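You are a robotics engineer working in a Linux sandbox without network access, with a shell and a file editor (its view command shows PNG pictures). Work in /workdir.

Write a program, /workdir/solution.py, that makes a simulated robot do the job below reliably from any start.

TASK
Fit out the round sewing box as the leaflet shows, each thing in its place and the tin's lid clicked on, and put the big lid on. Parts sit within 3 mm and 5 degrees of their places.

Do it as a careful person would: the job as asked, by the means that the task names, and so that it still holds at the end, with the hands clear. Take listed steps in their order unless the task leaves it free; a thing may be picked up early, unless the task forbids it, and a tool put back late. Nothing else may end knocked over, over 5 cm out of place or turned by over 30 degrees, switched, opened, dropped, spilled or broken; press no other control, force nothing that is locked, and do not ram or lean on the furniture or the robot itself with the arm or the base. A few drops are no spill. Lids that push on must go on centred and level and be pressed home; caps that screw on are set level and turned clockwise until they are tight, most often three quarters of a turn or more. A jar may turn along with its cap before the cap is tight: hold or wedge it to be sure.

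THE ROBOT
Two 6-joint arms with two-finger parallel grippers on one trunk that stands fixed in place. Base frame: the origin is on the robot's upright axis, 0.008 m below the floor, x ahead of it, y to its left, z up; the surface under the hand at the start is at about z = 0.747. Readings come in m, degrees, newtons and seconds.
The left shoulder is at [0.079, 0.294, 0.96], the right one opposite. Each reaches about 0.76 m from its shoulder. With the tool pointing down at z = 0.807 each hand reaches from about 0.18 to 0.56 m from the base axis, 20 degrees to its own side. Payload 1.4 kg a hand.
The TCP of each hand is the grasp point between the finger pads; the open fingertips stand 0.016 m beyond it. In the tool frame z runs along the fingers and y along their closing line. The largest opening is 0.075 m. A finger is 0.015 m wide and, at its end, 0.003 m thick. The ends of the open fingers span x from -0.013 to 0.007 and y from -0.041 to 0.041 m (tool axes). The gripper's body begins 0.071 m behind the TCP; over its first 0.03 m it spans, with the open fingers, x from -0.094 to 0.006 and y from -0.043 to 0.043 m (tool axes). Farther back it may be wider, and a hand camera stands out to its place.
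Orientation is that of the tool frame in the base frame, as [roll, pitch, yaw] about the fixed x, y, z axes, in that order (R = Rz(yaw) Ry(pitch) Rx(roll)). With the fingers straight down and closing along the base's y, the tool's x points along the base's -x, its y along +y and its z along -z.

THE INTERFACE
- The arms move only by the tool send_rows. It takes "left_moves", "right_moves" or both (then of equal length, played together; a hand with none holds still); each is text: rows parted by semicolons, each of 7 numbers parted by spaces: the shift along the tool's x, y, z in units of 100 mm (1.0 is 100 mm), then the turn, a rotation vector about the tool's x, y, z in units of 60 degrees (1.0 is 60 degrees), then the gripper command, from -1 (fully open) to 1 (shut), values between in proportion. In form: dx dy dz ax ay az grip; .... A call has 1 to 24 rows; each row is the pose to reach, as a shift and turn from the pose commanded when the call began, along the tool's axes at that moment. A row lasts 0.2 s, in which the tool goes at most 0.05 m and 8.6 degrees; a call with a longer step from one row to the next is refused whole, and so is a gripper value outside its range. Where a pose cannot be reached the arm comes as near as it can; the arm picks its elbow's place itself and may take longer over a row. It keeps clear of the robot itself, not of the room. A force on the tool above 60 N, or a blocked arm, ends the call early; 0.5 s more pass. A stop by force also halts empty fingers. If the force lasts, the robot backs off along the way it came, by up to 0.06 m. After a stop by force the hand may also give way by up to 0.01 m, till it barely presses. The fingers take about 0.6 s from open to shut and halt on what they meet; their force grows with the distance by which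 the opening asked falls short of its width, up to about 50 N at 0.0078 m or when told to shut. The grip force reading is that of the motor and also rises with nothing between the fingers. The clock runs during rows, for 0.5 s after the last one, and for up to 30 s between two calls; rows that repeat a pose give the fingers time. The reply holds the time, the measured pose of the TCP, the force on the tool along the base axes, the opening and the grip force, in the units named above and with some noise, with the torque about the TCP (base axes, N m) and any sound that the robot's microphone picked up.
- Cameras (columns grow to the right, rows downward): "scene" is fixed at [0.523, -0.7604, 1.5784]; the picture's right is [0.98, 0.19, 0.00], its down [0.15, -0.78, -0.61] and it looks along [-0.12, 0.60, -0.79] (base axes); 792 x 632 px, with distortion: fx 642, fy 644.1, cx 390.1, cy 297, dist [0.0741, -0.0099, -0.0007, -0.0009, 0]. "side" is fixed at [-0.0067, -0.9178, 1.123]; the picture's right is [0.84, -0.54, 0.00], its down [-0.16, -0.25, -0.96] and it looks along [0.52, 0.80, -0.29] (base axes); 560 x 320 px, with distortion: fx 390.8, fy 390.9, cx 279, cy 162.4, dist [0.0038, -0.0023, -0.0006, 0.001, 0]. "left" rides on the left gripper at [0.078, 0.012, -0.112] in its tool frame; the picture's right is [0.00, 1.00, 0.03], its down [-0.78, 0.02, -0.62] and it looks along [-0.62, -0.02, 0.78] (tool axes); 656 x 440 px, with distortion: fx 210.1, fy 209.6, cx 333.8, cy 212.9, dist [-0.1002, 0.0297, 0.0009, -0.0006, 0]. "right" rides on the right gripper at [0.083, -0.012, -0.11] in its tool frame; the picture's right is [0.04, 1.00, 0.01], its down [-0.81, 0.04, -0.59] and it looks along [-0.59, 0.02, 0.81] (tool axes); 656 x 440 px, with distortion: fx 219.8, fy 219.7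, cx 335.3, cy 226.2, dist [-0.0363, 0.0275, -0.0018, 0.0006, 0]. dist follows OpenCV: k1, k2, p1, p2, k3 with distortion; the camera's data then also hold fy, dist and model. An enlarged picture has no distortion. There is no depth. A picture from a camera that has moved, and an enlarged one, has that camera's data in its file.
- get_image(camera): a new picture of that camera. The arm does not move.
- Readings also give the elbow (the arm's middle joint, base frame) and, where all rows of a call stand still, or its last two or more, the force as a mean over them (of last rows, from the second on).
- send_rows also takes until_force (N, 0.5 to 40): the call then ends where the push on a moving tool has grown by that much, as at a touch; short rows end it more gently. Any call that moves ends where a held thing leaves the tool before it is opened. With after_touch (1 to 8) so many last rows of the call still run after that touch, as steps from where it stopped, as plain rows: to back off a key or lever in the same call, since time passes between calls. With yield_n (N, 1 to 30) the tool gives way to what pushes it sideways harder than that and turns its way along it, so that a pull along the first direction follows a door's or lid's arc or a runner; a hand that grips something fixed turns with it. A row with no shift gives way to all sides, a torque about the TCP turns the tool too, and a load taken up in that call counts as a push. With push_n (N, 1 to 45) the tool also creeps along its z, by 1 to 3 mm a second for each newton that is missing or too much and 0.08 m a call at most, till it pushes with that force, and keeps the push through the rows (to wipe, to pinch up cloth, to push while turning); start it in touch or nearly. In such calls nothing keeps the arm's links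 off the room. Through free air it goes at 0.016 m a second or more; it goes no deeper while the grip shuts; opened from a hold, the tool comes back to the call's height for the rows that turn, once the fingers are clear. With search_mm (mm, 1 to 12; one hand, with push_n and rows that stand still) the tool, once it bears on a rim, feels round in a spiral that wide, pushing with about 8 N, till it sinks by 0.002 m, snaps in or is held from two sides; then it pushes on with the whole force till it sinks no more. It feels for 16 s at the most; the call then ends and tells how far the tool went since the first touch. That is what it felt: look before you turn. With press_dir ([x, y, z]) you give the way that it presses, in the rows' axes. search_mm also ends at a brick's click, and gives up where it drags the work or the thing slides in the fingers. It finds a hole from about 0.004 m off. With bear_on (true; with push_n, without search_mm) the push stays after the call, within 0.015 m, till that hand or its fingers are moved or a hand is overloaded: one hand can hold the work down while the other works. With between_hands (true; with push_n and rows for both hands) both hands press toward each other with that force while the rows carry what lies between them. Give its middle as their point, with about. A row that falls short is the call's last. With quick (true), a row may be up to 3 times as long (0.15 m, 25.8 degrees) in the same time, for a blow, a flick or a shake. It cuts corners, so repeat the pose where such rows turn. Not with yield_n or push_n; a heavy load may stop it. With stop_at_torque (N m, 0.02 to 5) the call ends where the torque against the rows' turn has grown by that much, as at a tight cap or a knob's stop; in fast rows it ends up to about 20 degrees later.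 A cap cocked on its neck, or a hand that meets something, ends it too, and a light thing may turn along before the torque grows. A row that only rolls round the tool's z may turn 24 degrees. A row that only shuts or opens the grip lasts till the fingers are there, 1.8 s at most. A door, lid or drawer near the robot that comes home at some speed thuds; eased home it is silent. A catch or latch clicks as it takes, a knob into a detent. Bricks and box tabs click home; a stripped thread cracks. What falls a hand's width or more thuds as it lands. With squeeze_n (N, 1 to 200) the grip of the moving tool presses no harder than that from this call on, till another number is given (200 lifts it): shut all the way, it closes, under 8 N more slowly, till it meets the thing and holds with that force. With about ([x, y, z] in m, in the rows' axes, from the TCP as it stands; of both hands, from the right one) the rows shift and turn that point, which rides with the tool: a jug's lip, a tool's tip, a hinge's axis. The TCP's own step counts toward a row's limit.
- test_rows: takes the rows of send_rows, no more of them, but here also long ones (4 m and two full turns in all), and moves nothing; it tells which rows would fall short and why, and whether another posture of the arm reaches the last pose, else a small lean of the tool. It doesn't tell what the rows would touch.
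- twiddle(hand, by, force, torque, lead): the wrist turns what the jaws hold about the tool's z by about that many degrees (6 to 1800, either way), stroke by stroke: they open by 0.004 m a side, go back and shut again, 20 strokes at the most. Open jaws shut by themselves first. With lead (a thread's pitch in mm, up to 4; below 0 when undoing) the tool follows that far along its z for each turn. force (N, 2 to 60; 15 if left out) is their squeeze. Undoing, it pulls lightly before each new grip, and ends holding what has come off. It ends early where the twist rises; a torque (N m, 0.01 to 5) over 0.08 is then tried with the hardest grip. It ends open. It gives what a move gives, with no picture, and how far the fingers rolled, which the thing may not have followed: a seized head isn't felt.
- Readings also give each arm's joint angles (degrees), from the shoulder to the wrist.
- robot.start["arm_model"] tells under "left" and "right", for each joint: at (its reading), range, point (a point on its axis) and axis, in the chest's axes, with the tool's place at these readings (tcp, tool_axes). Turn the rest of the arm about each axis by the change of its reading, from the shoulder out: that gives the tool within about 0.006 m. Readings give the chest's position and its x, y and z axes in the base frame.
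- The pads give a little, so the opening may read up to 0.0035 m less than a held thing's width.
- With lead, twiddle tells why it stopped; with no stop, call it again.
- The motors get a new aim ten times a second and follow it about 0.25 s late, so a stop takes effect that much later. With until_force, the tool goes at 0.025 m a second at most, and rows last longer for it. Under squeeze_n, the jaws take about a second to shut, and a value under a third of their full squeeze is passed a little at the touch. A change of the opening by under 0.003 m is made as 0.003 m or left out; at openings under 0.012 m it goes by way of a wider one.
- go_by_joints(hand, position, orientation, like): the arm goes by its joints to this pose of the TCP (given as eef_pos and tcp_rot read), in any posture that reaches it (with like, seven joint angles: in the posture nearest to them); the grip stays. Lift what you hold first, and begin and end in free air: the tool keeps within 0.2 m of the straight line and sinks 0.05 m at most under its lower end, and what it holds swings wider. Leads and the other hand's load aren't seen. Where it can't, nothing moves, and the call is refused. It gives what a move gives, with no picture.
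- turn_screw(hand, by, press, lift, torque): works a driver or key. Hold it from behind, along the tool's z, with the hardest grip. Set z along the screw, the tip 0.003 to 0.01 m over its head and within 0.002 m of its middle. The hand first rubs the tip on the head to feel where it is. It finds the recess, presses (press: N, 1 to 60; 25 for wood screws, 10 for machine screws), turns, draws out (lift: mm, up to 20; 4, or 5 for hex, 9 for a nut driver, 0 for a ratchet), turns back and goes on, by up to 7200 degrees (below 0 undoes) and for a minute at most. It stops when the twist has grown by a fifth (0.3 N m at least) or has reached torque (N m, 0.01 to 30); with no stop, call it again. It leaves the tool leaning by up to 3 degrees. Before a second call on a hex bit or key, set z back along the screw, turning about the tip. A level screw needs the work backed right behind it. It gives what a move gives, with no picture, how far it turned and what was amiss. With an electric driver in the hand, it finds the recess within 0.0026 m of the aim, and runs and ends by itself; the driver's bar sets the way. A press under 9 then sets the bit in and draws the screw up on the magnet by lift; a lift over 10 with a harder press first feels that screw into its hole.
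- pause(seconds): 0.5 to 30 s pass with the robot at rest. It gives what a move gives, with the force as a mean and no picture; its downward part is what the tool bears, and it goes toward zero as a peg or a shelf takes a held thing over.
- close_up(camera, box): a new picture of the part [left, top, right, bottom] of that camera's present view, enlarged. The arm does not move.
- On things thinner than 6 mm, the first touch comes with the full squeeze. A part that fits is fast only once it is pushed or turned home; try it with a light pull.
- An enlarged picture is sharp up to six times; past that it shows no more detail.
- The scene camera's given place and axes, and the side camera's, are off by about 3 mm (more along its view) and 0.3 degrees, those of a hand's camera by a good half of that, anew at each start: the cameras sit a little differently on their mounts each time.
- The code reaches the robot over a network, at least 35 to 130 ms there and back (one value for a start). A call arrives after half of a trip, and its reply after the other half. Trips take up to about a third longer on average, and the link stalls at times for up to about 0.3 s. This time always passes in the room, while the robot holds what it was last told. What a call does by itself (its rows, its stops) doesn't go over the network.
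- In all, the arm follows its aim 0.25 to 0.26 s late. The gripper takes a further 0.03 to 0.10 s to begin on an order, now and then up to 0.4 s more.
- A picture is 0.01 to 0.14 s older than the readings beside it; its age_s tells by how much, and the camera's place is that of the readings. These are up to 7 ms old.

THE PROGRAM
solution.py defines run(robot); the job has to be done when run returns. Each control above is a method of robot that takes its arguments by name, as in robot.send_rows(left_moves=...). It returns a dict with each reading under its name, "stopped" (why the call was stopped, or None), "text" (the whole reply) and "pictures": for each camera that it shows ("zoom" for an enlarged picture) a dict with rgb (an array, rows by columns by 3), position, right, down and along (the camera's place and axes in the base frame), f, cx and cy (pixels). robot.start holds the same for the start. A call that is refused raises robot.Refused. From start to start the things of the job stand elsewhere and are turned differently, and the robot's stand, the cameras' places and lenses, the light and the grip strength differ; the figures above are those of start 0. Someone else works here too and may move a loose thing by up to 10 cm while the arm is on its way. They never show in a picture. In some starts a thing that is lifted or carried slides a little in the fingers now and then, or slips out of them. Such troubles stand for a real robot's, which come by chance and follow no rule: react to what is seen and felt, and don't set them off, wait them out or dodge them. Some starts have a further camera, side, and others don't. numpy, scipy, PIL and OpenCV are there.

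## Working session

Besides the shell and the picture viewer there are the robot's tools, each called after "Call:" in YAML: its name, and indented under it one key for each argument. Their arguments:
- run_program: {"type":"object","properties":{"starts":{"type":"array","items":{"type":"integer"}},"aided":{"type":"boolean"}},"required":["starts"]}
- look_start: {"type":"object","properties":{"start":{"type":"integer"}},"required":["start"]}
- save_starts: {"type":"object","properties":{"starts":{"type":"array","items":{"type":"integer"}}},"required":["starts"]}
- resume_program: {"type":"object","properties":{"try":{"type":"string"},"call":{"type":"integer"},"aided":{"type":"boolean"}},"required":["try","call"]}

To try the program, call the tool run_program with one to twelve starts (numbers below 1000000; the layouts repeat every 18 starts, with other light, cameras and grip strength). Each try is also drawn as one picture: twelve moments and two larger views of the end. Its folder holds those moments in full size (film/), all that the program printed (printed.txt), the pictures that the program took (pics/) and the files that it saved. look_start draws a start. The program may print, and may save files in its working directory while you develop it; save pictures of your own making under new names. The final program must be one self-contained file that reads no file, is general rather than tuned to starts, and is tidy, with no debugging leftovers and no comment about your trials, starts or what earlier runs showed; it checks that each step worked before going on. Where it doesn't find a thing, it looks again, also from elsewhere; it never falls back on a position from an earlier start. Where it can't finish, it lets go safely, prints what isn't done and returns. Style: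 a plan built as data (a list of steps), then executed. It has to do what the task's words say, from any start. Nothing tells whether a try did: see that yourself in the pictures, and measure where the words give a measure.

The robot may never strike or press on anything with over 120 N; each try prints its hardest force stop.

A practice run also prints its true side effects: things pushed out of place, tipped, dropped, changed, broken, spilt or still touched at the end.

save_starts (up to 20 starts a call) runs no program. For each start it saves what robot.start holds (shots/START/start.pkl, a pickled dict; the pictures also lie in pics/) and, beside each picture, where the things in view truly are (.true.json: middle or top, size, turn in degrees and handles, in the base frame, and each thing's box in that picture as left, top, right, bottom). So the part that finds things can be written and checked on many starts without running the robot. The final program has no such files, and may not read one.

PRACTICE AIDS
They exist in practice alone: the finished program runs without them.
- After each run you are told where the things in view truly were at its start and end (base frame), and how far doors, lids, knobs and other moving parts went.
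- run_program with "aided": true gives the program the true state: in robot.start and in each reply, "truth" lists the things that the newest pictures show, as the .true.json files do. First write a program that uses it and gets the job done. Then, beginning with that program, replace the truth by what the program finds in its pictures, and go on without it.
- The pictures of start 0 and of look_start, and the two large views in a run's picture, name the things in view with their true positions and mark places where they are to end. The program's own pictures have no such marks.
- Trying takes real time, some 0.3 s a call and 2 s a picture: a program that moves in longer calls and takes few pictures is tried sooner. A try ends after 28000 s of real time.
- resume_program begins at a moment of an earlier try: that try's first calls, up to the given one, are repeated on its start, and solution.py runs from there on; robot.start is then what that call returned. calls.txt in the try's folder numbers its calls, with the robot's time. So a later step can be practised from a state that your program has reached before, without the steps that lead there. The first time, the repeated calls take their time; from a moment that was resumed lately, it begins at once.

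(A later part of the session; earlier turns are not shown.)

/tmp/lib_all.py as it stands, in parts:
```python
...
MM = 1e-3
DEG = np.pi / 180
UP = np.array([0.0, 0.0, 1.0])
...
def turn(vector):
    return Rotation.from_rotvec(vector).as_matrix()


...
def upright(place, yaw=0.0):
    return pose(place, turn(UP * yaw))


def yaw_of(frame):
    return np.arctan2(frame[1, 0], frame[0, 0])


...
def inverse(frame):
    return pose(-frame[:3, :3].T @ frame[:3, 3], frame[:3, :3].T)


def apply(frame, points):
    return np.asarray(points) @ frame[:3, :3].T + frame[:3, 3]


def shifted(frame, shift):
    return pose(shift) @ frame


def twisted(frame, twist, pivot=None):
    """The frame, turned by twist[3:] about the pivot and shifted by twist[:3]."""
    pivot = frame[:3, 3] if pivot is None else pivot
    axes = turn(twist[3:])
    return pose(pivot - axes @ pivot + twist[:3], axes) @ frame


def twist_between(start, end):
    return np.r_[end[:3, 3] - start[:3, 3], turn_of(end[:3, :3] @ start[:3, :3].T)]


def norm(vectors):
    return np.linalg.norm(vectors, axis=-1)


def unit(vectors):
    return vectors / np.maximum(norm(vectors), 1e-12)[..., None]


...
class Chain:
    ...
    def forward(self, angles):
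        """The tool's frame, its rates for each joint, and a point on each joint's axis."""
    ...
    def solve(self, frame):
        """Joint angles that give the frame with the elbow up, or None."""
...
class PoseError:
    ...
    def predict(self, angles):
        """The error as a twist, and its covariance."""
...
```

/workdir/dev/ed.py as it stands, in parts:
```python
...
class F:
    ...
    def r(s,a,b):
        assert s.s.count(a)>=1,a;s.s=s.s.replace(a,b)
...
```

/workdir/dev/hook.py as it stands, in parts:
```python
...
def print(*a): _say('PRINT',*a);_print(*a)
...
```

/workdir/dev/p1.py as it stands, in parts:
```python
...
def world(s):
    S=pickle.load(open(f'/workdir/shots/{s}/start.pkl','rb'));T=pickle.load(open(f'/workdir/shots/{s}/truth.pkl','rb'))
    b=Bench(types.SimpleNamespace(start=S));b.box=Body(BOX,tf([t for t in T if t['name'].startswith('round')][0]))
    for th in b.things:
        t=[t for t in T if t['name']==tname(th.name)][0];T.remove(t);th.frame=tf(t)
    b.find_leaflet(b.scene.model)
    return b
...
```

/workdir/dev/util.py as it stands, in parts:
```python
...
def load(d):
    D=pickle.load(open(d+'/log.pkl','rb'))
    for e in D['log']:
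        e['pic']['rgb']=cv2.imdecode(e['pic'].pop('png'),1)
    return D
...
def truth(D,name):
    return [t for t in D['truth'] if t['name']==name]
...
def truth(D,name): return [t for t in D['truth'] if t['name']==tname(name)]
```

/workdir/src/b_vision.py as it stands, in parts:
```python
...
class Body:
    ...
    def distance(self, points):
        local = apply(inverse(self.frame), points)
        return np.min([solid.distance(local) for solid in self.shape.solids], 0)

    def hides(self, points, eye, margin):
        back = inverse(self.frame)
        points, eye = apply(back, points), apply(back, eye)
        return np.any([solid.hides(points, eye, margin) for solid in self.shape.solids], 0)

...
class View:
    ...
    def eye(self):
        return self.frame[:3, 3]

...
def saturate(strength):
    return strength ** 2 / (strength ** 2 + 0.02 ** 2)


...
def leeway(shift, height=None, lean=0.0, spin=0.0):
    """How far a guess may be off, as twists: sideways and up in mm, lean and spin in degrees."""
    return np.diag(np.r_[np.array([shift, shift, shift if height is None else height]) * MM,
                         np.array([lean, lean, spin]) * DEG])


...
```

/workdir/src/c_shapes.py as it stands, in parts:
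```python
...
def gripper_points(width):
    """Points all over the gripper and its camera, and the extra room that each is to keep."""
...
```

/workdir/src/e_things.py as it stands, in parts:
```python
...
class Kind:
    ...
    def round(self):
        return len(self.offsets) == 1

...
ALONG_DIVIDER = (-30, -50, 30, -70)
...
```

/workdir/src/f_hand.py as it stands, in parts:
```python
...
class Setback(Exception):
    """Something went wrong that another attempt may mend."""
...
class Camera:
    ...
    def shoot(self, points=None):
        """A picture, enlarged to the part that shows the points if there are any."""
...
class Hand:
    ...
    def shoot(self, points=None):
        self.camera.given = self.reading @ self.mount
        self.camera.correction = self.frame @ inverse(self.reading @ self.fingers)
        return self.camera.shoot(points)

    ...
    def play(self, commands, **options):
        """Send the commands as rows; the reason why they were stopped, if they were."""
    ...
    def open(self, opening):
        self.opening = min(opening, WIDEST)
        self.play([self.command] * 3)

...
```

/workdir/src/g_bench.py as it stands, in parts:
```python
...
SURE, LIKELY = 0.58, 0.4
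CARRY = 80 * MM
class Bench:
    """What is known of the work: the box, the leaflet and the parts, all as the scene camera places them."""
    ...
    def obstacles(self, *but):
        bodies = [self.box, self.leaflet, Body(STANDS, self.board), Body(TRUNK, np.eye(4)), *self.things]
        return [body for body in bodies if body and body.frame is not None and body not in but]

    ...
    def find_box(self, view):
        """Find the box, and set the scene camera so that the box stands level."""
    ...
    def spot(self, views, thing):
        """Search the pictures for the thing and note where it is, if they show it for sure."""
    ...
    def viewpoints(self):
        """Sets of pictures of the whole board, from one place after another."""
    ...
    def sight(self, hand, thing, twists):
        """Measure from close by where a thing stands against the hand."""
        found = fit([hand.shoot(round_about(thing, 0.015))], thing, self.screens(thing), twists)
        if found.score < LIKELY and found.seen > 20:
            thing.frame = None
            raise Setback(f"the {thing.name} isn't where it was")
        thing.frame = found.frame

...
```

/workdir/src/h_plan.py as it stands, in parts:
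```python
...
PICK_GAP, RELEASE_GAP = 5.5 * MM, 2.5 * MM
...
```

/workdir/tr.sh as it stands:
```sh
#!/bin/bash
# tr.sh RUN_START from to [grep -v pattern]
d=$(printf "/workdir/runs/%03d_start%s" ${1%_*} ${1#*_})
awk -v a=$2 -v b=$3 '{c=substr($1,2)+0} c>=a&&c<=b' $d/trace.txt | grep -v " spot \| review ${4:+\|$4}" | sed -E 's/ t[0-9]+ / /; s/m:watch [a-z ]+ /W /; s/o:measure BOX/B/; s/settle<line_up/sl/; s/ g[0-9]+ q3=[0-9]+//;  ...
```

```bash
cd /workdir; ls runs/008_start11/pics; cat runs/008_start11/pics/*8*.json | head -50 | tr -d '\n '; echo; python -c "
from PIL import Image;import glob
for f in sorted(glob.glob('runs/008_start11/pics/*.png')): print(f,Image.open(f).size)"; cat dev/util.py dev/show.py dev/p1.py dev/s2.py dev/ed.py
```

```text
000_left.json
000_left.png
000_right.json
000_right.png
000_scene.json
000_scene.png
000_side.json
000_side.png
004_scene.json
004_scene.png
005_zoom.json
005_zoom.png
006_zoom.json
006_zoom.png
007_zoom.json
007_zoom.png
008_zoom.json
008_zoom.png
009_zoom.json
009_zoom.png
{"position":[0.4818,0.6327,1.7014],"right":[-0.9746,0.224,0.0],"down":[0.1855,0.8073,-0.5602],"along":[-0.1255,-0.5459,-0.8284],"f":1916.8,"cx":434.6,"cy":145.8,"age_s":0.044}
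runs/008_start11/pics/000_left.png (656, 440)
runs/008_start11/pics/000_right.png (656, 440)
runs/008_start11/pics/000_scene.png (792, 632)
runs/008_start11/pics/000_side.png (560, 320)
runs/008_start11/pics/004_scene.png (792, 632)
runs/008_start11/pics/005_zoom.png (792, 632)
runs/008_start11/pics/006_zoom.png (792, 632)
runs/008_start11/pics/007_zoom.png (792, 632)
runs/008_start11/pics/008_zoom.png (792, 632)
runs/008_start11/pics/009_zoom.png (792, 632)
import pickle,cv2,numpy as np,glob
def load(d):
    D=pickle.load(open(d+'/log.pkl','rb'))
    for e in D['log']:
        e['pic']['rgb']=cv2.imdecode(e['pic'].pop('png'),1)
    return D
def sheet(ims,name,cols=3,w=660,labels=None):
    out=[]
    h=int(w*0.72)
    for i,im in enumerate(ims):
        s=min(w/im.shape[1],h/im.shape[0])
        a=cv2.resize(im,None,fx=s,fy=s,interpolation=cv2.INTER_AREA if s<1 else cv2.INTER_CUBIC)[:h,:w]
        c=np.zeros((h,w,3),np.uint8);c[:a.shape[0],:a.shape[1]]=a
        if labels: cv2.putText(c,str(labels[i]),(4,14),0,0.5,(255,255,0),1)
        out.append(c)
    while len(out)%cols: out.append(np.zeros_like(out[0]))
    cv2.imwrite('/workdir/v/'+name+'.png',np.vstack([np.hstack(out[i:i+cols]) for i in range(0,len(out),cols)])[:,:,::-1])
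def lib(*parts):
    import types,sys
    m=types.ModuleType('lib');sys.modules['lib']=m
    fs=sorted(glob.glob('/workdir/src/*.py'))
    src=''.join(open(f).read() for f in fs if not parts or f.split('/')[-1][0] in parts)
    open('/tmp/lib_all.py','w').write(src)
    exec(compile(src,'/tmp/lib_all.py','exec'),m.__dict__)
    return m
def draw(view,rows,im=None,col=(0,255,0),s=1):
    im=cv2.resize(view.rgb,None,fx=s,fy=s,interpolation=cv2.INTER_CUBIC) if im is None else im
    for p in view.project(rows[:,:3]):
        if abs(p).max()<5000: cv2.circle(im,tuple(np.rint(((p+.5)*s-.5)*16).astype(int).tolist()),14,col,-1,cv2.LINE_AA,4)
    return im
RUNS=sorted(glob.glob('/workdir/runs/00[45]_start*'))
def truth(D,name):
    return [t for t in D['truth'] if t['name']==name]
TN={'big lid':'sewing box lid','tin':'button tin','tin lid':'button tin lid','box':'round sewing box'}
def tname(n): return TN.get(n,n if 'cotton' in n else n.replace(' reel',' cotton reel'))
def truth(D,name): return [t for t in D['truth'] if t['name']==tname(name)]
from bundle import *
import sys,functools
@functools.lru_cache(3)
def jpgs(d,k): return pickle.load(open(d+'/jpg%02d.pkl'%k,'rb'))
@functools.lru_cache(2)
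def fits(d): return pickle.load(open(d+'/fits.pkl','rb'))
def shp(n):
    if isinstance(n,str): return globals()[n]
    return Shape(.038,n[1],[Tube(38,0,n[1]/MM)]) if n[0]=='link' else globals()[n[0]](n[1])
def rd(n): return '/workdir/runs/%03d_start%s'%(int(n.split('_')[0]),n.split('_')[1])
def get(d,i):
    F=dict(fits(d)[i]);vs=[]
    for meta,fr,cast in F['views']:
        v=View(dict(meta,rgb=cv2.imdecode(jpgs(d,(meta['id']-1)//60)[meta['id']],1)),cast=cast);v.frame=fr;v.cam=meta['cam'];vs.append(v)
    F['views']=vs;F['shape']=shp(F['shape']);F['others']=[Body(shp(n),f.astype(float)) for n,f in F['others']];return F
if __name__=='__main__':
    ims=[];lab=[];cols,w=3,600
    for a in sys.argv[1:]:
        if '_' in a: d=rd(a);continue
        if 'x' in a: cols,w=map(int,a.split('x'));continue
        F=get(d,int(a.rstrip('nab')))
        for k,v in enumerate(F['views']):
            if ('a' in a and k!=0) or ('b' in a and k!=1): continue
            im=(255*(v.rgb/255.)**.7).astype(np.uint8)
            ims.append(im if 'n' in a else draw(v,Body(F['shape'],F['frame']).outline(v.eye,F['others']),im));lab.append('%s %s %s %.2f'%(a,F['who'],F['name'],F['score']))
    sheet(ims,'a',cols,w,lab)
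from g10 import *
import time,sys,types
def world(s):
    S=pickle.load(open(f'/workdir/shots/{s}/start.pkl','rb'));T=pickle.load(open(f'/workdir/shots/{s}/truth.pkl','rb'))
    b=Bench(types.SimpleNamespace(start=S));b.box=Body(BOX,tf([t for t in T if t['name'].startswith('round')][0]))
    for th in b.things:
        t=[t for t in T if t['name']==tname(th.name)][0];T.remove(t);th.frame=tf(t)
    b.find_leaflet(b.scene.model)
    return b
if __name__=='__main__':
  for s in range(int(sys.argv[1]),18,2):
    b=world(s);o=[];t0=time.time()
    for st in make_plan(b,list(REEL_HUES)):
        if st.action is not seat_thing: continue
        txt=''
        for _ in range(3):
            try: mv=next_move(b,st.thing,st.base.frame@st.seat)
            except Impasse: txt+='FAIL';break
            tilt=np.degrees(np.arccos(-mv.grasp[2,2]));txt+='%s%d:%.1f'%(mv.hand.side[0].upper(),round(tilt),mv.cost);st.thing.frame=mv.target
            if mv.gate: break
            txt+='>'
        o.append(txt)
    print(s,b.box.frame[:2,3].round(2),round(time.time()-t0),' '.join(o),flush=True)
from g10 import *
import time,sys
for d in RUNS[int(sys.argv[1])::2]:
    D=load(d);L=D['log'];T=tf(truth(D,'round sewing box')[0]);v=View(L[1]['pic']);f=fit([v],Body(BOX,T),[],leeway(8,8,.3,1));corr=T@inverse(f.frame)
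    cast=colour_cast(View(L[0]['pic']));box=Body(BOX,T);t0=time.time()
    res=collections.defaultdict(lambda:[0,0]);known=[box,Body(STANDS,T)]
    tiles=[View(e['pic'],corr,cast) for e in L if e['tag']=='tile']
    for name in list(COLOURS)+['thimble']:
        th=new_thing(name);out=[]
        rests=[upright([0,0,T[2,3]],yaw_of(T)+a*DEG) for a in((0,) if th.kind.round else range(-32,33,4))]
        def allowed(p):
            l=apply(inverse(T),p)[:,:2];ok=np.all((l>BOARD[0])&(l<BOARD[1]),1)&(norm(l)>.115)
            for k in known[2:]: ok[ok]&=k.distance(p[ok]*[1,1,0]+[0,0,T[2,3]+.005])>th.kind.width*MM*.4
            return ok
        for v in tiles:
            for c in scan(v,th.shape,th.colour,rests,allowed,3,3 if th.shape.radius<.05 else 6):
                f=fit([v],Body(th.shape,c),known,leeway(2,1,0,0 if th.kind.round else 2),searching=not th.kind.round);out.append((belief(v,th,f,known),f.frame))
        isT=lambda F:min(norm(F[:2,3]-t['centre'][:2]) for t in truth(D,name))<.007
        good=max([b for b,F in out if isT(F)]+[0]);bad=max([b for b,F in out if not isT(F)]+[0])
        res[name+'2'*(name in res)]=(good,bad)
        if good: th.frame=max([o for o in out if isT(o[1])],key=lambda o:o[0])[1];known.append(th)
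    print(d[-7:],round(time.time()-t0),' '.join('%s %d/%d'%(k[:3],100*a,100*b) for k,(a,b) in res.items()),flush=True)
import re
class F:
    def __init__(s,c):
        import glob;s.p=glob.glob('/workdir/src/%s_*.py'%c)[0];s.s=open(s.p).read()
    def __enter__(s): return s
    def __exit__(s,e,*a):
        if not e: open(s.p,'w').write(s.s)
    def r(s,a,b):
        assert s.s.count(a)>=1,a;s.s=s.s.replace(a,b)
    def span(s,name):
        m=re.search(r'^( *)def %s\(.*\n(?:(?:\1 +.*)?\n)*'%name,s.s,re.M);assert m,name
        return m.start(),m.start()+len(m.group(0).rstrip('\n'))+1
    def f(s,name,new):
        a,b=s.span(name);rest=s.s[b:]
        s.s=s.s[:a]+(new.lstrip('\n')+rest if new else rest.lstrip('\n'))
```

```bash
cd /workdir/dev; cat > rp.py <<'E'
from bundle import *
import json,sys,resource,time,types
from PIL import Image
d=sys.argv[1];s=int(d.split('start')[1])%18
S=pickle.load(open(f'/workdir/shots/{s}/start.pkl','rb'))
fs=[f for f in sorted(glob.glob(d+'/pics/*.png')) if '000_' not in f]
class R:
    start=S
    def nxt(s,k):
        f=fs.pop(0);p=json.load(open(f[:-3]+'json'));p['rgb']=np.array(Image.open(f).convert('RGB'));return {'pictures':{k:p}}
    def get_image(s,camera): return s.nxt(camera)
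    def close_up(s,camera,box): return s.nxt('zoom')
b=Bench(R())
for h in b.hands: h.post='parked'
mem=lambda:resource.getrusage(0).ru_maxrss/1e3
print(mem());t=time.time();b.find_box(b.scene.shoot());print(mem(),time.time()-t)
vs=next(b.viewpoints())
for th in b.things: b.spot(vs,th);print(th.name,th.frame is not None,mem(),round(time.time()-t,1))
E
OMP_NUM_THREADS=1 python rp.py ../runs/008_start11
```

```text
125.384
516.276 2.416123390197754
big lid True 644.144 5.1
teal divider True 644.144 6.2
cream divider True 644.144 18.1
tin True 840.612 19.5
pincushion True 840.612 19.8
tin lid True 840.612 20.1
red reel True 840.612 20.5
orange reel True 840.612 21.6
yellow reel True 840.612 22.7
green reel True 840.612 22.9
blue reel True 840.612 23.1
purple reel True 840.612 23.3
thimble True 840.612 23.8
thimble True 840.612 24.3
```

```bash
cd /workdir; W=150 ./tr.sh 8_8 550 582; echo; W=150 ./tr.sh 8_14 334 347
```

```text
c550 F563 B 0.83/369 [1.1 1.0 -0.6 0.0 -0.1 0.2]
c550 F564 m:inspect pincushion 0.82/202 [-36.6 36.7 7.0] [-1.2 2.7] yaw-30.1 d[0.1 -0.9 0.2] TRUE[-38 38 6] 0
c550 PLAN tin right cost 3.3 42 from [164.8 186.0 -2.6] [0.0 0.0] yaw0.0 to [-42.4 -42.4 6.0] lean[0.0 0.0] yaw-80.0 7
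c552 l travel<park [0.3 0.7 -1.9] F [0 1 -0] w46.8 tip [-471.8 793.4 198.8] 
c554 TEXT ['right hand out of reach, approached as far as the arm can: row 9 (row 9: the arm is stretched; short by 0.018 m and 1.0 degrees)'] {}
c554 r travel<pick [2.4 -29.4 5.0] F [-2 -1 1] w59.1 tip [184.5 162.8 97.7] 
c555 F565 o:review BOX 0.00/0 [0.0 0.0 0.0 0.0 0.0 0.0]
c557 r settle<pick [-0.1 -29.7 2.7] F [1 1 0] w59.1 tip [170.3 155.1 39.3] 
c558 r settle<pick [0.7 -30.3 4.3] F [4 2 1] w59.1 tip [170.8 159.8 39.5] 
c559 r settle<pick [-0.0 -30.3 1.1] F [5 3 1] w59.1 tip [169.8 159.7 34.9] 
c560 r settle<pick [-1.1 -30.5 -0.1] F [5 2 -1] w59.1 tip [168.9 159.4 34.5] 
c561 F570 sight tin 0.74/115 [163.1 191.4 0.7] [0.0 0.0] yaw0.0 d[-0.8 6.6 4.8] TRUE[162 189 0] 0
c562 r settle<pick [2.1 -29.6 4.7] F [-6 -3 2] w59.1 tip [171.2 167.3 41.2] 
c563 r settle<pick [2.3 -30.2 4.6] F [-2 -1 -0] w59.1 tip [170.3 166.6 39.1] 
c564 r settle<pick [0.7 -30.5 2.5] F [2 0 0] w59.1 tip [168.0 166.0 36.1] 
c565 r settle<pick [0.3 -30.5 1.8] F [2 0 0] w59.1 tip [168.0 166.0 36.1] 
c566 r settle<pick [7.0 -28.0 11.4] F [0 0 4] w59.1 tip [174.9 169.4 29.7] 
c567 r settle<pick [10.8 -26.1 14.9] F [-5 -2 7] w59.1 tip [175.5 171.4 28.5] 
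c568 r settle<pick [14.1 -25.8 17.4] F [-5 -2 7] w59.1 tip [177.2 172.0 28.3] 
c569 r settle<pick [14.4 -25.3 17.5] F [-3 -3 7] w59.1 tip [177.4 172.5 28.2] 
c570 F571 sight tin 0.67/114 [171.2 197.2 -2.6] [0.0 0.0] yaw0.0 d[8.7 4.9 -3.4] TRUE[171 197 0] 0
c571 r settle<pick [24.8 -20.5 26.8] F [4 1 8] w59.1 tip [196.2 184.8 30.3] 
c572 r settle<pick [26.3 -21.5 25.6] F [4 0 6] w59.1 tip [197.8 183.9 29.3] 
c573 r settle<pick [26.2 -21.5 25.7] F [3 0 7] w59.1 tip [197.8 183.9 29.3] 
c574 r settle<pick [26.2 -21.5 25.7] F [3 -0 6] w59.1 tip [197.8 183.9 29.3] 
c575 r shut<pick [4.4 -30.0 7.6] F [0 -0 2] w0.1 tip [176.5 172.9 9.5] {'squeeze_n': 25}
c576 r open<pick [2.7 -30.9 5.4] F [0 0 2] w59.1 tip [174.8 171.8 7.1] 
c576 PRINT tin into its ring: the fingers didn't get hold of the tin
c577 TEXT ['right hand out of reach, approached as far as the arm can: row 4 (row 4: the arm is stretched; short by 0.01 m and 1.0 degrees)'] {}
c577 r let_go<execute [1.0 -20.7 -25.3] F [-2 -0 -0] w59.1 tip [172.4 155.9 51.7] 
c577 PLAN tin right cost 5.7 42 from [171.2 197.2 -2.6] [0.0 0.0] yaw0.0 to [-42.4 -42.4 6.0] lean[0.0 0.0] yaw-90.0 7
c578 r travel<pick [-1.3 -23.6 -28.4] F [6 3 -1] w59.1 tip [175.0 173.7 60.1] 
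c579 F572 o:review BOX 0.00/0 [0.0 0.0 0.0 0.0 0.0 0.0]
c580 PRINT tin into its ring: no longer where it was: tin
c581 r let_go<execute [-2.1 -22.7 -29.3] F [5 2 -0] w59.1 tip [175.1 149.9 59.1] 

c334 r travel<pick [-1.0 1.2 2.6] F [-3 -6 0] w37.4 tip [-93.2 297.1 87.9] 
c335 F369 o:review BOX 0.00/0 [0.0 0.0 -0.0 0.0 0.0 0.0]
c337 r settle<pick [-1.9 0.8 3.7] F [-0 -0 1] w37.4 tip [-91.6 296.4 51.3] 
c338 r settle<pick [-2.0 -0.3 1.7] F [-2 -4 1] w37.4 tip [-90.7 294.8 47.5] 
c339 F376 sight blue reel 0.83/116 [-90.3 292.6 3.5] [0.0 0.0] yaw0.2 d[-0.3 -2.2 2.3] TRUE[-91 293 0] 0
c340 r settle<pick [-1.4 -0.1 -0.9] F [1 4 0] w37.4 tip [-90.4 292.8 43.2] 
c341 r settle<pick [-1.6 0.7 3.4] F [-0 -0 2] w37.4 tip [-90.6 293.7 29.4] 
c342 F377 sight blue reel 0.83/119 [-90.7 292.8 3.3] [0.0 0.0] yaw0.2 d[-0.4 0.2 -0.2] TRUE[-91 293 0] 0
c343 r settle<pick [-1.6 0.0 3.3] F [-1 -3 0] w37.4 tip [-91.0 293.2 25.2] 
c344 r shut<pick [-0.3 1.4 3.2] F [-2 -4 1] w24.2 tip [-89.7 294.7 25.1] {'squeeze_n': 25}
c345 F378 sight blue reel 0.35/91 [-89.4 295.5 3.4] [0.0 0.0] yaw0.2 d[1.5 2.7 0.1] TRUE[-89 295 3] 1
c345 PRINT blue reel onto its peg: the blue reel isn't where it was
c346 r let_go<execute [0.4 1.0 0.5] F [-2 -2 -2] w24.2 tip [-88.4 295.4 84.1] 
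```

```bash
cd /workdir/dev; OMP_NUM_THREADS=1 python show.py 8_14 377 378 378n 3x500; cd ..; W=150 ./tr.sh 8_14 345 352; grep -h "sight" runs/008_start{10,16,1,8,14}/trace.txt | awk '{print $0}' | sed -E 's/.*sight ([a-z ]+) ([0-9.]+)\/.*TRUE\[[-0-9]+ [-0-9]+ ([-0-9]+)\] tilt ([0-9.]+)/\1|\2|\3|\4/' | awk -F'|' '{a[$1]=a[$1]" "$2*100; if($3>1||$4>2) a[$1]=a[$1]"(z"$3"t"$4")"} END{for(k in a) print k":"a[k]}'
```

```text
c345 F378 sight blue reel 0.35/91 [-89.4 295.5 3.4] [0.0 0.0] yaw0.2 d[1.5 2.7 0.1] TRUE[-89 295 3] 1
c345 PRINT blue reel onto its peg: the blue reel isn't where it was
c346 r let_go<execute [0.4 1.0 0.5] F [-2 -2 -2] w24.2 tip [-88.4 295.4 84.1] 
c348 r travel<park [-0.3 -0.2 -3.3] F [0 -3 1] w24.2 tip [-327.9 -539.0 198.1] 
tin: 82 75 75 78 74 76 84 77 75 74 67
thimble: 81 86 86 78 82 84 87 84 83 84 84 85 81 80 80 83 83 87 0 0 0 84 85 90
red reel: 85 88 54 90 91 91 77 79 78 90 90 91 90 89 90
tin lid: 89 89 84 91 91 92 89 88 90
orange reel: 90 91 91 80 86 87 78 81 82 86 88 90 90 88 88
blue reel: 90 90 68 86 85 84 89 87 89 91 88 81 83 83 35(z3t1)
pincushion: 63 67 64 68 66 64 65 63 61 68 69 62
big lid: 90 87 84 90 86 85 91 87 85
teal divider: 89 88 82 82 84 81 88 86 87 88 88 85 79 83 87 79 86 77
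cream divider: 85 84 86 85 86 83 85 88 83 86 83 84 82 85 86 84 83 83
purple reel: 87 88 87 86 86 81 89 88 89 90 90 89
green reel: 90 91 90 87 85 87 85 84 79 90 89 85 89 86 83
yellow reel: 92 91 87 81 80 78 79 81 68 85 89 81 95 95 84
```

View /workdir/v/a.png

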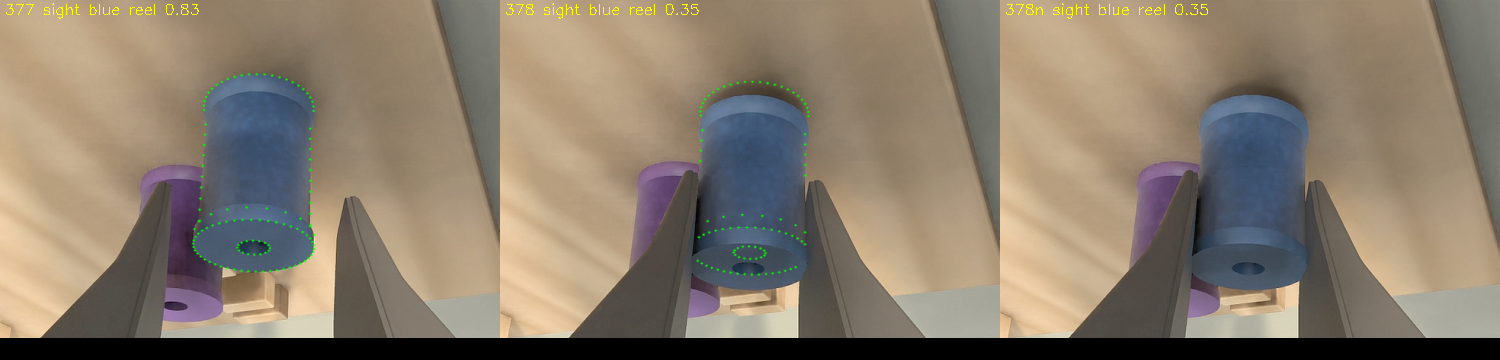

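```bash
cd /workdir; grep -E "^c(554|557|560|577|578) " runs/008_start8/trace.txt | cut -c1-140; grep -h "A row\|commanded" -r runs/00*/printed.txt | head -3; sed -n '553,555p' runs/008_start8/calls.txt; cd dev; cat > /tmp/e.py <<'E'
from ed import F
with F('b') as e:
    e.r("*gx.shape[:2]), np.float32)","*gx.shape[:2]), np.uint8)")
    e.r("either = saturate(np.maximum(contrast(across) - contrast(along), 0))","either = 255 * saturate(np.maximum(contrast(across) - contrast(along), 0))")
    e.r("maps[bins, cells[..., 1], cells[..., 0]], 0.25)","maps[bins, cells[..., 1], cells[..., 0]] / 255, 0.25)")
    e.f("contrast",'''
def contrast(slopes):
    """The size of a change of tone, in which a change of hue counts more than one of light."""
    red, green, blue = np.moveaxis(slopes, -1, 0)
    return np.sqrt((red + green + blue) ** 2 / 9 + (red - green) ** 2 + (green - blue) ** 2 + (blue - red) ** 2)
''')
    e.r("rising = across.sum(-1) > 0","rising = across @ np.ones(3, np.float32) > 0")
E
PYTHONPATH=. python /tmp/e.py; export OMP_NUM_THREADS=1; python rp.py ../runs/008_start11 | cut -c1-60
cat > /tmp/t.py <<'E'
from p1 import *
for s in range(18):
    b=world(s);T=pickle.load(open(f'/workdir/shots/{s}/truth.pkl','rb'))
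    far=sorted([(round(min(norm((t.frame[:3,3]-h.chain.base)[:2]) for h in b.hands),3),t.name,(apply(inverse(b.box.frame),t.frame[:3,3])[:2]/MM).round()) for t in b.things],key=lambda x:-x[0])[:2]
    print(s,b.box.frame[:2,3].round(2),round(yaw_of(b.box.frame)/DEG),max(t['tilt'] for t in T if 'tilt' in t and 'leaf' not in t['name']),[(float(a),n,p.tolist()) for a,n,p in far])
print(np.degrees(b.hands[0].chain.limits))
E
PYTHONPATH=. python /tmp/t.py
```

```text
c554 t663 TEXT ['right hand out of reach, approached as far as the arm can: row 9 (row 9: the arm is stretched; short by 0.018 m and 1.0 deg
c554 t663 M r travel<pick lag [2.4 -29.4 5.0] F [-2 -1 1] w59.1 g0 q3=17 tip [184.5 162.8 97.7] 
c557 t666 M r settle<pick lag [-0.1 -29.7 2.7] F [1 1 0] w59.1 g0 q3=43 tip [170.3 155.1 39.3] 
c560 t669 M r settle<pick lag [-1.1 -30.5 -0.1] F [5 2 -1] w59.1 g0 q3=45 tip [168.9 159.4 34.5] 
c577 t689 TEXT ['right hand out of reach, approached as far as the arm can: row 4 (row 4: the arm is stretched; short by 0.01 m and 1.0 degr
c577 t689 M r let_go<execute lag [1.0 -20.7 -25.3] F [-2 -0 -0] w59.1 g0 q3=19 tip [172.4 155.9 51.7] 
c577 t689 PLAN tin right cost 5.7 tilt 42 from [171.2 197.2 -2.6] lean[0.0 0.0] yaw0.0 to [-42.4 -42.4 6.0] lean[0.0 0.0] yaw-90.0 7
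c578 t720 M r travel<pick lag [-1.3 -23.6 -28.4] F [6 3 -1] w59.1 g0 q3=40 tip [175.0 173.7 60.1] 
STOP stopped in row 5 (left hand): the arm was blocked (arm near the robot's body); the commanded pose is now the measured one
553 660.7 s send_rows
554 663.2 s send_rows
555 663.3 s get_image
125.152
247.608 1.4267048835754395
big lid True 299.52 2.7
teal divider True 299.52 3.9
cream divider True 299.52 16.1
tin True 338.108 17.2
pincushion True 338.108 17.5
tin lid True 338.108 17.8
red reel True 338.108 18.2
orange reel True 338.108 19.2
yellow reel True 338.108 20.2
green reel True 338.108 20.4
blue reel True 338.108 20.6
purple reel True 338.108 20.8
thimble True 338.108 21.3
thimble True 338.108 21.8Traceback (most recent call last):
  File "/tmp/t.py", line 1, in <module>
    from p1 import *
  File "/workdir/dev/p1.py", line 1, in <module>
    from g10 import *
  File "/workdir/dev/g10.py", line 1, in <module>
    from bundle import *
  File "/workdir/dev/bundle.py", line 1, in <module>
    from util import *
  File "/workdir/dev/util.py", line 1, in <module>
    import pickle,cv2,numpy as np,glob
ModuleNotFoundError: No module named 'cv2'
```

```bash
cd /workdir; cat > py <<'E'
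#!/bin/bash
cd /workdir/dev; OMP_NUM_THREADS=1 PYTHONPATH=.:$PYTHONPATH exec python "$@"
E
chmod +x py; ./py /tmp/t.py
```

```text
0 [ 0.39 -0.07] 4 0 [(0.541, 'tin lid', [162.0, 118.0]), (0.469, 'green reel', [85.0, 132.0])]
1 [ 0.44 -0.18] -2 0 [(0.582, 'tin lid', [138.0, 129.0]), (0.557, 'purple reel', [152.0, 26.0])]
2 [ 0.47 -0.06] 6 0 [(0.608, 'tin lid', [157.0, 93.0]), (0.584, 'thimble', [130.0, -24.0])]
3 [ 0.5  -0.17] -6 0 [(0.649, 'tin', [137.0, 239.0]), (0.645, 'tin lid', [142.0, 133.0])]
4 [ 0.45 -0.11] 5 0 [(0.581, 'tin lid', [133.0, 118.0]), (0.545, 'thimble', [136.0, -92.0])]
5 [ 0.35 -0.15] -6 0 [(0.492, 'tin lid', [138.0, 89.0]), (0.491, 'tin', [111.0, 210.0])]
6 [ 0.48 -0.01] 2 0 [(0.602, 'tin lid', [156.0, 124.0]), (0.53, 'tin', [110.0, 221.0])]
7 [0.49 0.  ] 2 0 [(0.64, 'green reel', [158.0, 38.0]), (0.598, 'tin lid', [141.0, 102.0])]
8 [ 0.47 -0.21] -6 0 [(0.648, 'tin', [164.0, 188.0]), (0.605, 'pincushion', [111.0, 274.0])]
9 [ 0.51 -0.  ] -1 0 [(0.608, 'tin lid', [123.0, 107.0]), (0.577, 'tin', [114.0, 197.0])]
10 [ 0.38 -0.13] -1 0 [(0.569, 'tin lid', [163.0, 125.0]), (0.52, 'tin', [144.0, 206.0])]
11 [ 0.38 -0.03] 5 0 [(0.489, 'tin lid', [139.0, 123.0]), (0.446, 'tin', [131.0, 212.0])]
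12 [ 0.4  -0.16] 0 0 [(0.537, 'tin lid', [125.0, 125.0]), (0.529, 'tin', [109.0, 187.0])]
13 [ 0.55 -0.01] 6 0 [(0.642, 'tin lid', [125.0, 92.0]), (0.576, 'big lid', [52.0, -291.0])]
14 [ 0.44 -0.09] -2 0 [(0.589, 'tin lid', [133.0, 103.0]), (0.567, 'yellow reel', [139.0, 29.0])]
15 [ 0.48 -0.13] 0 0 [(0.638, 'tin lid', [147.0, 136.0]), (0.587, 'purple reel', [145.0, -6.0])]
16 [ 0.39 -0.13] -6 0 [(0.559, 'tin lid', [160.0, 99.0]), (0.551, 'tin', [151.0, 218.0])]
17 [0.49 0.01] 5 0 [(0.569, 'tin lid', [122.0, 102.0]), (0.545, 'tin', [130.0, 202.0])]
[[-148.  -88.    2.  -88.    2. -118.]
 [ 173.  118.  175.   88.  178.  118.]]
```

```bash
cd /workdir; ./py - <<'E'
from ed import F
with F('d') as e:
    e.f("slack",'''
    def slack(self, angles):
        """Degrees that are left to a joint's limit or a stretched elbow."""
        if angles is None:
            return -90.0
        return min(np.degrees(np.abs(self.limits - angles)).min() - 2, (np.degrees(angles[2]) - 20) / 2)

    def drawn_in(self, frame):
        """The frame, or the next one toward the arm's base if that stretches the arm."""
        inward = unit((self.base - frame[:3, 3]) * [1, 1, 0])
        frames = (shifted(frame, inward * back) for back in np.arange(0, 0.12, 0.005))
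        return next((nearer for nearer in frames if self.slack(self.solve(nearer)) > 0), frame)
''')
with F('f') as e:
    e.r('''            if reply["stopped"]:
                self.command, self.trim = self.reading, np.zeros(6)
                return reply["stopped"]''','''            if reply["stopped"] or "out of reach" in reply["text"]:
                self.command, self.trim = self.reading, np.zeros(6)
                return reply["stopped"] or "out of reach"''')
    e.f("follow",'''
    def follow(self, commands):
        rows = []
        for start, end in zip([self.command] + commands, commands + commands[-1:]):
            way = twist_between(start, end)
            count = int(max(norm(way[:3]) / 0.048, norm(way[3:]) / (8.3 * DEG))) + 1
            rows += [twisted(start, way * (k + 1) / count) for k in range(count)]
        reason = self.play(rows)
        if reason:
            raise Setback(f"the {self.side} arm stopped: {reason}")

    def slack(self, frame):
        """Degrees that the joints have to spare when the tool truly is at the frame."""
        angles = self.chain.solve(frame)
        if angles is not None and self.chain.slack(angles) < 16:
            angles = self.chain.solve(twisted(frame, -self.error.predict(angles)[0]))
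        return self.chain.slack(angles)
''')
    e.r("        self.follow(commands)\n\n    def open","        self.follow([self.chain.drawn_in(command) for command in commands])\n\n    def open")
with F('g') as e:
    e.r("hand.chain.slack(frame) > 5","hand.slack(frame) > 11")
with F('e') as e:
    e.r('''    offsets: tuple = (0,)  # where along its length it may be held

    @property
    def round(self):
        return len(self.offsets) == 1
''','''    offsets: tuple = (0,)  # how far ahead of its middle it may be held, the better first
    round: bool = True
''')
    e.r("45, ALONG_DIVIDER)","45, ALONG_DIVIDER, False)")
    e.r("(18, 23, 27), 20)","(18, 23, 27), 20, 25, (0, 4))")
    e.r("(7, 11), 13, 18)","(7, 11), 13, 18, (0, 4))")
with F('h') as e:
    e.r("TILTS = (0, 10, 20, 28, 35, 42)","TILTS = (0, 8, 14, 20, 25, 30, 34, 38, 42)")
    e.r("cost += 0.5 * (max(12 - hand.chain.slack(shifted(tools[k], UP * height)), 0) / 12) ** 3",
        "slack = hand.slack(shifted(tools[k], UP * height))\n                cost += 4 * (max(16 - slack, 0) / 16) ** 3 + 99 * (slack < 0)")
with F('i') as e:
    e.r("    bench.sight(hand, thing, kind.leeway(1, 0.1))\n","    bench.sight(hand, thing, kind.leeway(1.2, 1.2), 0)\n")
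with F('g') as e:
    e.r("def sight(self, hand, thing, twists):","def sight(self, hand, thing, twists, least=LIKELY):")
    e.r("if found.score < LIKELY and found.seen > 20:","if found.score < least and found.seen > 20:")
E
(./py p1.py 0 > /tmp/a0 & ./py p1.py 1 > /tmp/a1; wait; sort -n /tmp/a0 /tmp/a1)
```

```text
0 [ 0.39 -0.07] 42 L14:0.2 L14:0.6 L14:0.7 L14:0.5 L20:0.8 R25:0.9 R30:0.8 R20:0.7 R34:1.8 L14:1.9 L20:0.6 L14:0.5 L20:0.7 R14:0.0
1 [ 0.44 -0.18] 53 L38:1.0 L42:2.2 R14:0.6 R14:0.6 R25:1.4 R25:0.9 R14:0.5 R25:1.0 R34:1.9 R0:1.8 L25:0.6 R25:1.0 R34:1.3 R14:0.0Traceback (most recent call last):
  File "/workdir/dev/p1.py", line 17, in <module>
    try: mv=next_move(b,st.thing,st.base.frame@st.seat)
            ~~~~~~~~~^^^^^^^^^^^^^^^^^^^^^^^^^^^^^^^^^^
  File "/tmp/lib_all.py", line 1408, in next_move
    for spot in free_spots(bench, thing) if total > 0 else ():
                ~~~~~~~~~~^^^^^^^^^^^^^^
  File "/tmp/lib_all.py", line 1389, in free_spots
    places = apply(bench.board, grid)
  File "/tmp/lib_all.py", line 50, in apply
    return np.asarray(points) @ frame[:3, :3].T + frame[:3, 3]
                                ~~~~~^^^^^^^^
TypeError: 'NoneType' object is not subscriptable
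Traceback (most recent call last):
  File "/workdir/dev/p1.py", line 17, in <module>
    try: mv=next_move(b,st.thing,st.base.frame@st.seat)
            ~~~~~~~~~^^^^^^^^^^^^^^^^^^^^^^^^^^^^^^^^^^
  File "/tmp/lib_all.py", line 1408, in next_move
    for spot in free_spots(bench, thing) if total > 0 else ():
                ~~~~~~~~~~^^^^^^^^^^^^^^
  File "/tmp/lib_all.py", line 1389, in free_spots
    places = apply(bench.board, grid)
  File "/tmp/lib_all.py", line 50, in apply
    return np.asarray(points) @ frame[:3, :3].T + frame[:3, 3]
                                ~~~~~^^^^^^^^
TypeError: 'NoneType' object is not subscriptable
```

```bash
cd /workdir; sed -i 's/    b.find_leaflet(b.scene.model)/    b.board=b.box.frame;b.find_leaflet(b.scene.model)/' dev/p1.py; ./py - <<'E'
from p1 import *
np.set_printoptions(precision=4,suppress=True)
for s in (0,7):
  b=world(s)
  for h in b.hands[:1+(s==0)]:
    c=h.chain;fr,rates,pts=c.forward(np.radians([0,0,90,0,90,0]));print(np.degrees(c.rest));print(np.c_[pts,rates[3:].T]);print(fr[:3])
E
```

```text
[16.88 14.38 87.74 77.83 90.32 16.58]
[[ 0.06    0.3002  0.919   0.      0.     -1.    ]
 [ 0.08    0.3002  0.9599 -0.0001  1.      0.    ]
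 [ 0.08    0.3001  1.2239 -0.0001  1.      0.    ]
 [ 0.3251  0.3002  1.2839 -0.0001  1.      0.    ]
 [ 0.3991  0.3002  1.3233  0.0001  0.      1.    ]
 [ 0.4344  0.3002  1.2838 -1.     -0.0001  0.0001]]
[[-0.     -0.      1.      0.5654]
 [ 0.0001  1.      0.      0.3002]
 [-1.      0.0001 -0.      1.2398]]
[43.08 14.95 87.   77.89 90.23 42.79]
[[ 0.06   -0.2998  0.919   0.      0.      1.    ]
 [ 0.08   -0.2998  0.9599  0.      1.      0.    ]
 [ 0.08   -0.2997  1.2239  0.      1.     -0.    ]
 [ 0.325  -0.2998  1.2839  0.      1.      0.    ]
 [ 0.399  -0.2998  1.3233 -0.0001  0.     -1.    ]
 [ 0.4343 -0.2998  1.2838  1.     -0.     -0.0001]]
[[-0.0001  0.      1.      0.5653]
 [ 0.      1.     -0.     -0.2998]
 [-1.      0.     -0.0001  1.2398]]
[-46.69   3.28 104.54  71.86  90.38 -46.44]
[[ 0.0599  0.2999  0.9189  0.      0.     -1.    ]
 [ 0.0799  0.2999  0.9598 -0.0004  1.      0.    ]
 [ 0.0799  0.2999  1.2238 -0.0004  1.     -0.    ]
 [ 0.3249  0.3     1.2838 -0.0004  1.     -0.    ]
 [ 0.3989  0.3001  1.3233 -0.     -0.      1.    ]
 [ 0.4342  0.3     1.2838 -1.     -0.0004  0.    ]]
[[ 0.     -0.0004  1.      0.5652]
 [-0.      1.      0.0004  0.3001]
 [-1.     -0.      0.      1.2398]]
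```

```bash
cd /workdir; ./py - <<'E'
from ed import F
with F('d') as e:
    e.r('''    """One arm's joints, as robot.start describes them."""
''','''    """One arm's joints, as robot.start describes them: a swivel, three pitch joints, a wrist's yaw and its roll."""

    SQUARE = np.radians([0, 0, 90, 0, 90, 0])
''')
    e.r('''        self.base = self.points[0]
''','''        self.base = self.points[0]
        self.square, rates, points = self.forward(self.SQUARE)
        self.senses = np.sign(rates[3:].sum(0))
        self.wrist = np.r_[points[4, :2], points[5, 2]]
        self.links = np.diff([*points[:4], self.wrist], axis=0) @ [1, 0, 1j]
''')
    e.f("solve",'''
    def solve(self, frames):
        """The joint angles for the frames, elbow up, and the slack that they leave: the least of the degrees
        to a joint's limit and the millimetres to a stretched arm."""
        motions = frames @ inverse(self.square)
        wrists = motions[..., :3, :3] @ self.wrist + motions[..., :3, 3] - self.base
        swivel = np.arctan2(wrists[..., 1], wrists[..., 0])
        turns = turn(np.multiply.outer(-swivel, UP)) @ motions[..., :3, :3]
        pitch, yaw, roll = Rotation.from_matrix(turns).as_euler("YZX").T
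        shoulder, upper, fore, last = self.links
        span = norm(wrists[..., :2]) + 1j * wrists[..., 2] - shoulder - last * np.exp(-1j * pitch)
        bend = np.arccos(np.clip((abs(span) ** 2 - abs(upper) ** 2 - abs(fore) ** 2) / abs(2 * upper * fore), -1, 1))
        elbow = bend - np.angle(upper / fore)
        lift = np.angle((upper + fore * np.exp(-1j * elbow)) / span)
        angles = self.SQUARE + self.senses * np.stack([swivel, lift, elbow, pitch - lift - elbow, yaw, roll], -1)
        to_limit = np.minimum(angles - self.limits[0], self.limits[1] - angles).min(-1) / DEG
        return angles, np.minimum(to_limit, (abs(upper) + abs(fore) - abs(span)) / MM) - 2
''')
    e.f("slack","")
    e.f("drawn_in",'''
    def drawn_in(self, frame):
        """The frame, or the next one toward the arm's base if it is too far."""
        inward = unit((self.base - frame[:3, 3]) * [1, 1, 0])
        frames = np.array([shifted(frame, inward * back) for back in np.arange(0, 0.12, 0.004)])
        return frames[np.argmax(self.solve(frames)[1] > 0)]
''')
with F('f') as e:
    e.f("slack",'''
    def slack(self, frame):
        return self.chain.solve(self.reading_at(frame))[1]
''')
    e.f("reading_at",'''
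    def reading_at(self, frame):
        """What the arm will read when the tool truly is at the frame."""
        reading = frame
        for _ in range(2):
            reading = twisted(frame, -self.error.predict(self.chain.solve(reading)[0])[0])
        return reading
''')
    e.r("        return reading\n","        return reading\n")
with F('g') as e:
    e.r("hand.slack(frame) > 11","hand.slack(frame) > 12")
with F('h') as e:
    e.f("best_stance",'''
def strain(slack):
    return 4 * (np.maximum(20 - slack, 0) / 20) ** 3 + 99 * (slack < 0)


def best_stance(bench, hand, thing, frame, grasp, opening, bound=50.0):
    """The cost of having the grasp on the thing at that frame, and the spin of the thing that makes it least.
    What counts is the arm's reach, the room round the gripper and the camera's sight of the thing."""
    spins = SPINS if thing.kind.round else SPINS[::len(SPINS) // 2]
    tools = frame @ spins @ grasp
    way = unit((frame[:3, 3] - hand.chain.base) * [1, 1, 0])
    aside = np.arccos(np.clip(np.cross(tools[:, :3, 1], UP) @ way, -1, 1))
    slack = np.minimum(hand.chain.solve(tools)[1], hand.chain.solve(shifted(tools, UP * CARRY))[1])
    costs = 0.15 * aside ** 2 + 99 * (aside > 125 * DEG)
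    keep = costs + strain(slack + 12) < bound
    best = bound, None
    if not keep.any():
        return best
    spins, tools, costs = spins[keep], tools[keep], costs[keep]
    points, extra = gripper_points(opening)
    points = points @ tools[:, :3, :3].transpose(0, 2, 1) + tools[:, None, :3, 3]
    near = [body for body in bench.obstacles(thing) if norm(body.middle - frame[:3, 3]) < body.extent + 0.2]
    room = np.min([body.distance(points, 0.02) for body in near], 0)
    room = np.minimum(room - extra, points[..., 2] - frame[2, 3] + 4 * MM - 2 * extra).min(1) / MM
    costs += (np.maximum(6 - room, 0) / 4) ** 2 + 3 * np.maximum(0.5 - room, 0) + 0.3 * np.exp(-np.maximum(room, 0) / 8)
    marks = apply(frame, np.outer([0.4, 0.7, 1, 1.3], UP * thing.shape.height))
    for k in np.argsort(costs):
        if costs[k] >= best[0]:
            break
        cost = costs[k] + strain(hand.slack(tools[k])) + strain(hand.slack(shifted(tools[k], UP * CARRY)) + 3)
        if cost < best[0]:
            cost += 1.5 * np.any([body.hides(marks, (tools[k] @ hand.mount)[:3, 3], 0) for body in near], 0).mean()
        if cost < best[0]:
            best = cost, spins[k]
    return best
''')
    e.f("spins_of","")
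    e.r("PICK_GAP, RELEASE_GAP","SPINS = np.array([upright((0, 0, 0), yaw * DEG) for yaw in range(0, 360, 10)])\nPICK_GAP, RELEASE_GAP")
with F('b') as e:
    e.r('''    def distance(self, points):
        local = apply(inverse(self.frame), points)
        return np.min([solid.distance(local) for solid in self.shape.solids], 0)
''','''    def distance(self, points, limit=1.0):
        """How far the points are from the body, up to the limit."""
        local = apply(inverse(self.frame), points)
        near = (local[..., 2] < self.shape.height + limit) & (norm(local[..., :2]) < self.shape.radius + limit)
        distances = np.full(near.shape, float(limit))
        if near.any():
            distances[near] = np.min([solid.distance(local[near]) for solid in self.shape.solids], 0).clip(None, limit)
        return distances
''')
    e.r("self.distance(eye) < 0.01","self.distance(eye[None])[0] < 0.01")
with F('c') as e:
    e.r("def gripper_points","@functools.cache\ndef gripper_points")
with F('a') as e:
    e.r("import itertools","import functools\nimport itertools")
E
./py - <<'E'
from p1 import *
b=world(0)
for h in b.hands:
    for q in ([10,30,80,40,70,20],[-40,60,40,-20,130,-100]):
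        print(np.degrees(h.chain.solve(h.chain.forward(np.radians(q))[0])[0]).round(1))
E
(./py p1.py 0 > /tmp/a0 & ./py p1.py 1 > /tmp/a1; wait; sort -n /tmp/a0 /tmp/a1)
```

```text
[10. 30. 80. 40. 70. 20.]
[ -40.   60.   40.  -20.  130. -100.]
[10. 30. 80. 40. 70. 20.]
[ -40.   60.   40.  -20.  130. -100.]
0 [ 0.39 -0.07] 14 L14:0.2 L14:0.7 L8:0.7 L14:0.5 L20:0.9 R25:0.9 R30:0.8 R20:0.7 R34:1.8 L14:1.9 L20:0.6 L14:0.5 L20:0.9 R14:0.1
1 [ 0.44 -0.18] 12 L38:0.9 L42:2.2 R14:0.6 R14:0.6 R25:1.3 R20:0.8 R14:0.6 R25:1.0 R34:1.9 R0:1.8 L25:0.7 R25:1.0 R34:1.4 R14:0.1
2 [ 0.47 -0.06] 31 L20:0.3 L20:0.7 L14:0.7 L20:0.7 L30:1.0 R25:0.9 R34:1.1 R30:1.5 R34:1.9 R30:14.3 L20:0.6 L25:0.7 L34:1.4 R14:0.1
3 [ 0.5  -0.17] 25 L25:0.3>R25:0.5 L42:2.6 R25:1.3 R42:2.3 R25:1.7 R30:1.0 R25:0.7 R34:2.1 R34:1.8 R25:3.0 L30:1.2 L42:1.3>R14:0.5 R42:35.5 R14:0.1
4 [ 0.45 -0.11] 14 L25:0.4 L30:0.9 L20:0.8 L25:0.8 R20:0.9 R25:0.9 R34:1.0 R20:0.7 R34:1.9 R20:2.6 L20:0.6 L25:1.0 L30:1.2 R14:0.1
5 [ 0.35 -0.15] 13 L20:0.3 L20:0.7 L14:0.7 L20:0.6 R20:0.9 R20:0.8 R25:0.7 R20:0.7 R25:2.0 L14:1.9 L20:0.6 L20:0.6 R14:0.8 R8:0.2
6 [ 0.48 -0.01] 13 L14:0.3 L14:0.6 L14:0.6 L20:0.6 L30:1.0 L38:2.6 L34:2.9 L34:2.2 R34:1.8 L14:2.0 L20:0.6 L20:0.5 L34:1.4 R20:0.2
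7 [0.49 0.  ] 20 L14:0.6 L14:0.6 L14:0.6 L20:0.6 L30:1.2 L42:5.3 L38:2.8 L34:2.0 L14:2.0 L14:2.0 L20:0.6 L20:0.5 L34:1.6 R20:0.2
8 [ 0.47 -0.21] 26 L14:0.2>R20:0.5 L14:0.2>R20:0.7 R20:0.7 R25:0.9 R38:2.0 R20:0.8 R14:0.6 R34:1.9 R25:3.5 R0:1.9 L34:1.4 R42:4.8 R30:3.0 R14:0.1
9 [ 0.51 -0.  ] 12 L25:0.4 L20:0.6 L20:0.7 L25:0.7 L34:1.8 L38:3.6 R30:0.8 L38:2.4 L14:1.9 L14:2.1 L20:0.6 L30:1.2 L42:1.9 R25:0.3
10 [ 0.38 -0.13] 13 L14:0.2 L20:0.7 R14:0.6 L20:0.6 R20:0.9 R20:0.8 R14:0.6 R20:0.7 R30:1.9 L14:1.9 L20:0.6 L20:0.6 R25:1.0 R14:0.1
11 [ 0.38 -0.03] 15 L14:0.2 L14:0.6 L14:0.7 L14:0.6 L14:0.7 L20:0.9 R14:0.6 L25:1.1 R34:1.8 L14:1.9 L20:0.6 L14:0.5 L14:0.8 R14:0.1
12 [ 0.4  -0.16] 13 L25:0.4 L34:1.2 R14:0.6 R14:0.6 R20:0.9 R20:0.8 R14:0.6 R30:1.5 R34:1.9 R14:2.2 L20:0.6 R25:1.0 R20:0.9 R14:0.1
13 [ 0.55 -0.01] 12 L38:0.9 L30:0.9 L25:1.4 L34:1.4 L42:2.0 L14:0.1>R42:2.7 R34:1.0 R30:1.6 L34:2.0 L14:2.0 L20:0.6 L30:1.2 L42:17.8 R30:0.5
14 [ 0.44 -0.09] 16 L20:0.3 L20:0.7 L14:0.7 L20:0.6 R25:1.9 R20:0.8 R30:0.8 R38:2.2 R34:2.0 L14:2.0 L20:0.6 L20:0.5 L34:1.4 R14:0.1
16 [ 0.39 -0.13] 15 L20:0.4 L20:0.7 R14:0.7 L20:0.6 R20:0.8 R20:0.8 R38:1.2 R30:1.4 R34:1.8 R14:2.0 L20:0.6 L25:0.7 R25:1.0 R14:0.2/workdir/dev/p1.py:19: RuntimeWarning: invalid value encountered in arccos
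  tilt=np.degrees(np.arccos(-mv.grasp[2,2]));txt+='%s%d:%.1f'%(mv.hand.side[0].upper(),round(tilt),mv.cost);st.thing.frame=mv.target
Traceback (most recent call last):
  File "/workdir/dev/p1.py", line 19, in <module>
    tilt=np.degrees(np.arccos(-mv.grasp[2,2]));txt+='%s%d:%.1f'%(mv.hand.side[0].upper(),round(tilt),mv.cost);st.thing.frame=mv.target
                                                                                         ~~~~~^^^^^^
ValueError: cannot convert float NaN to integer
```

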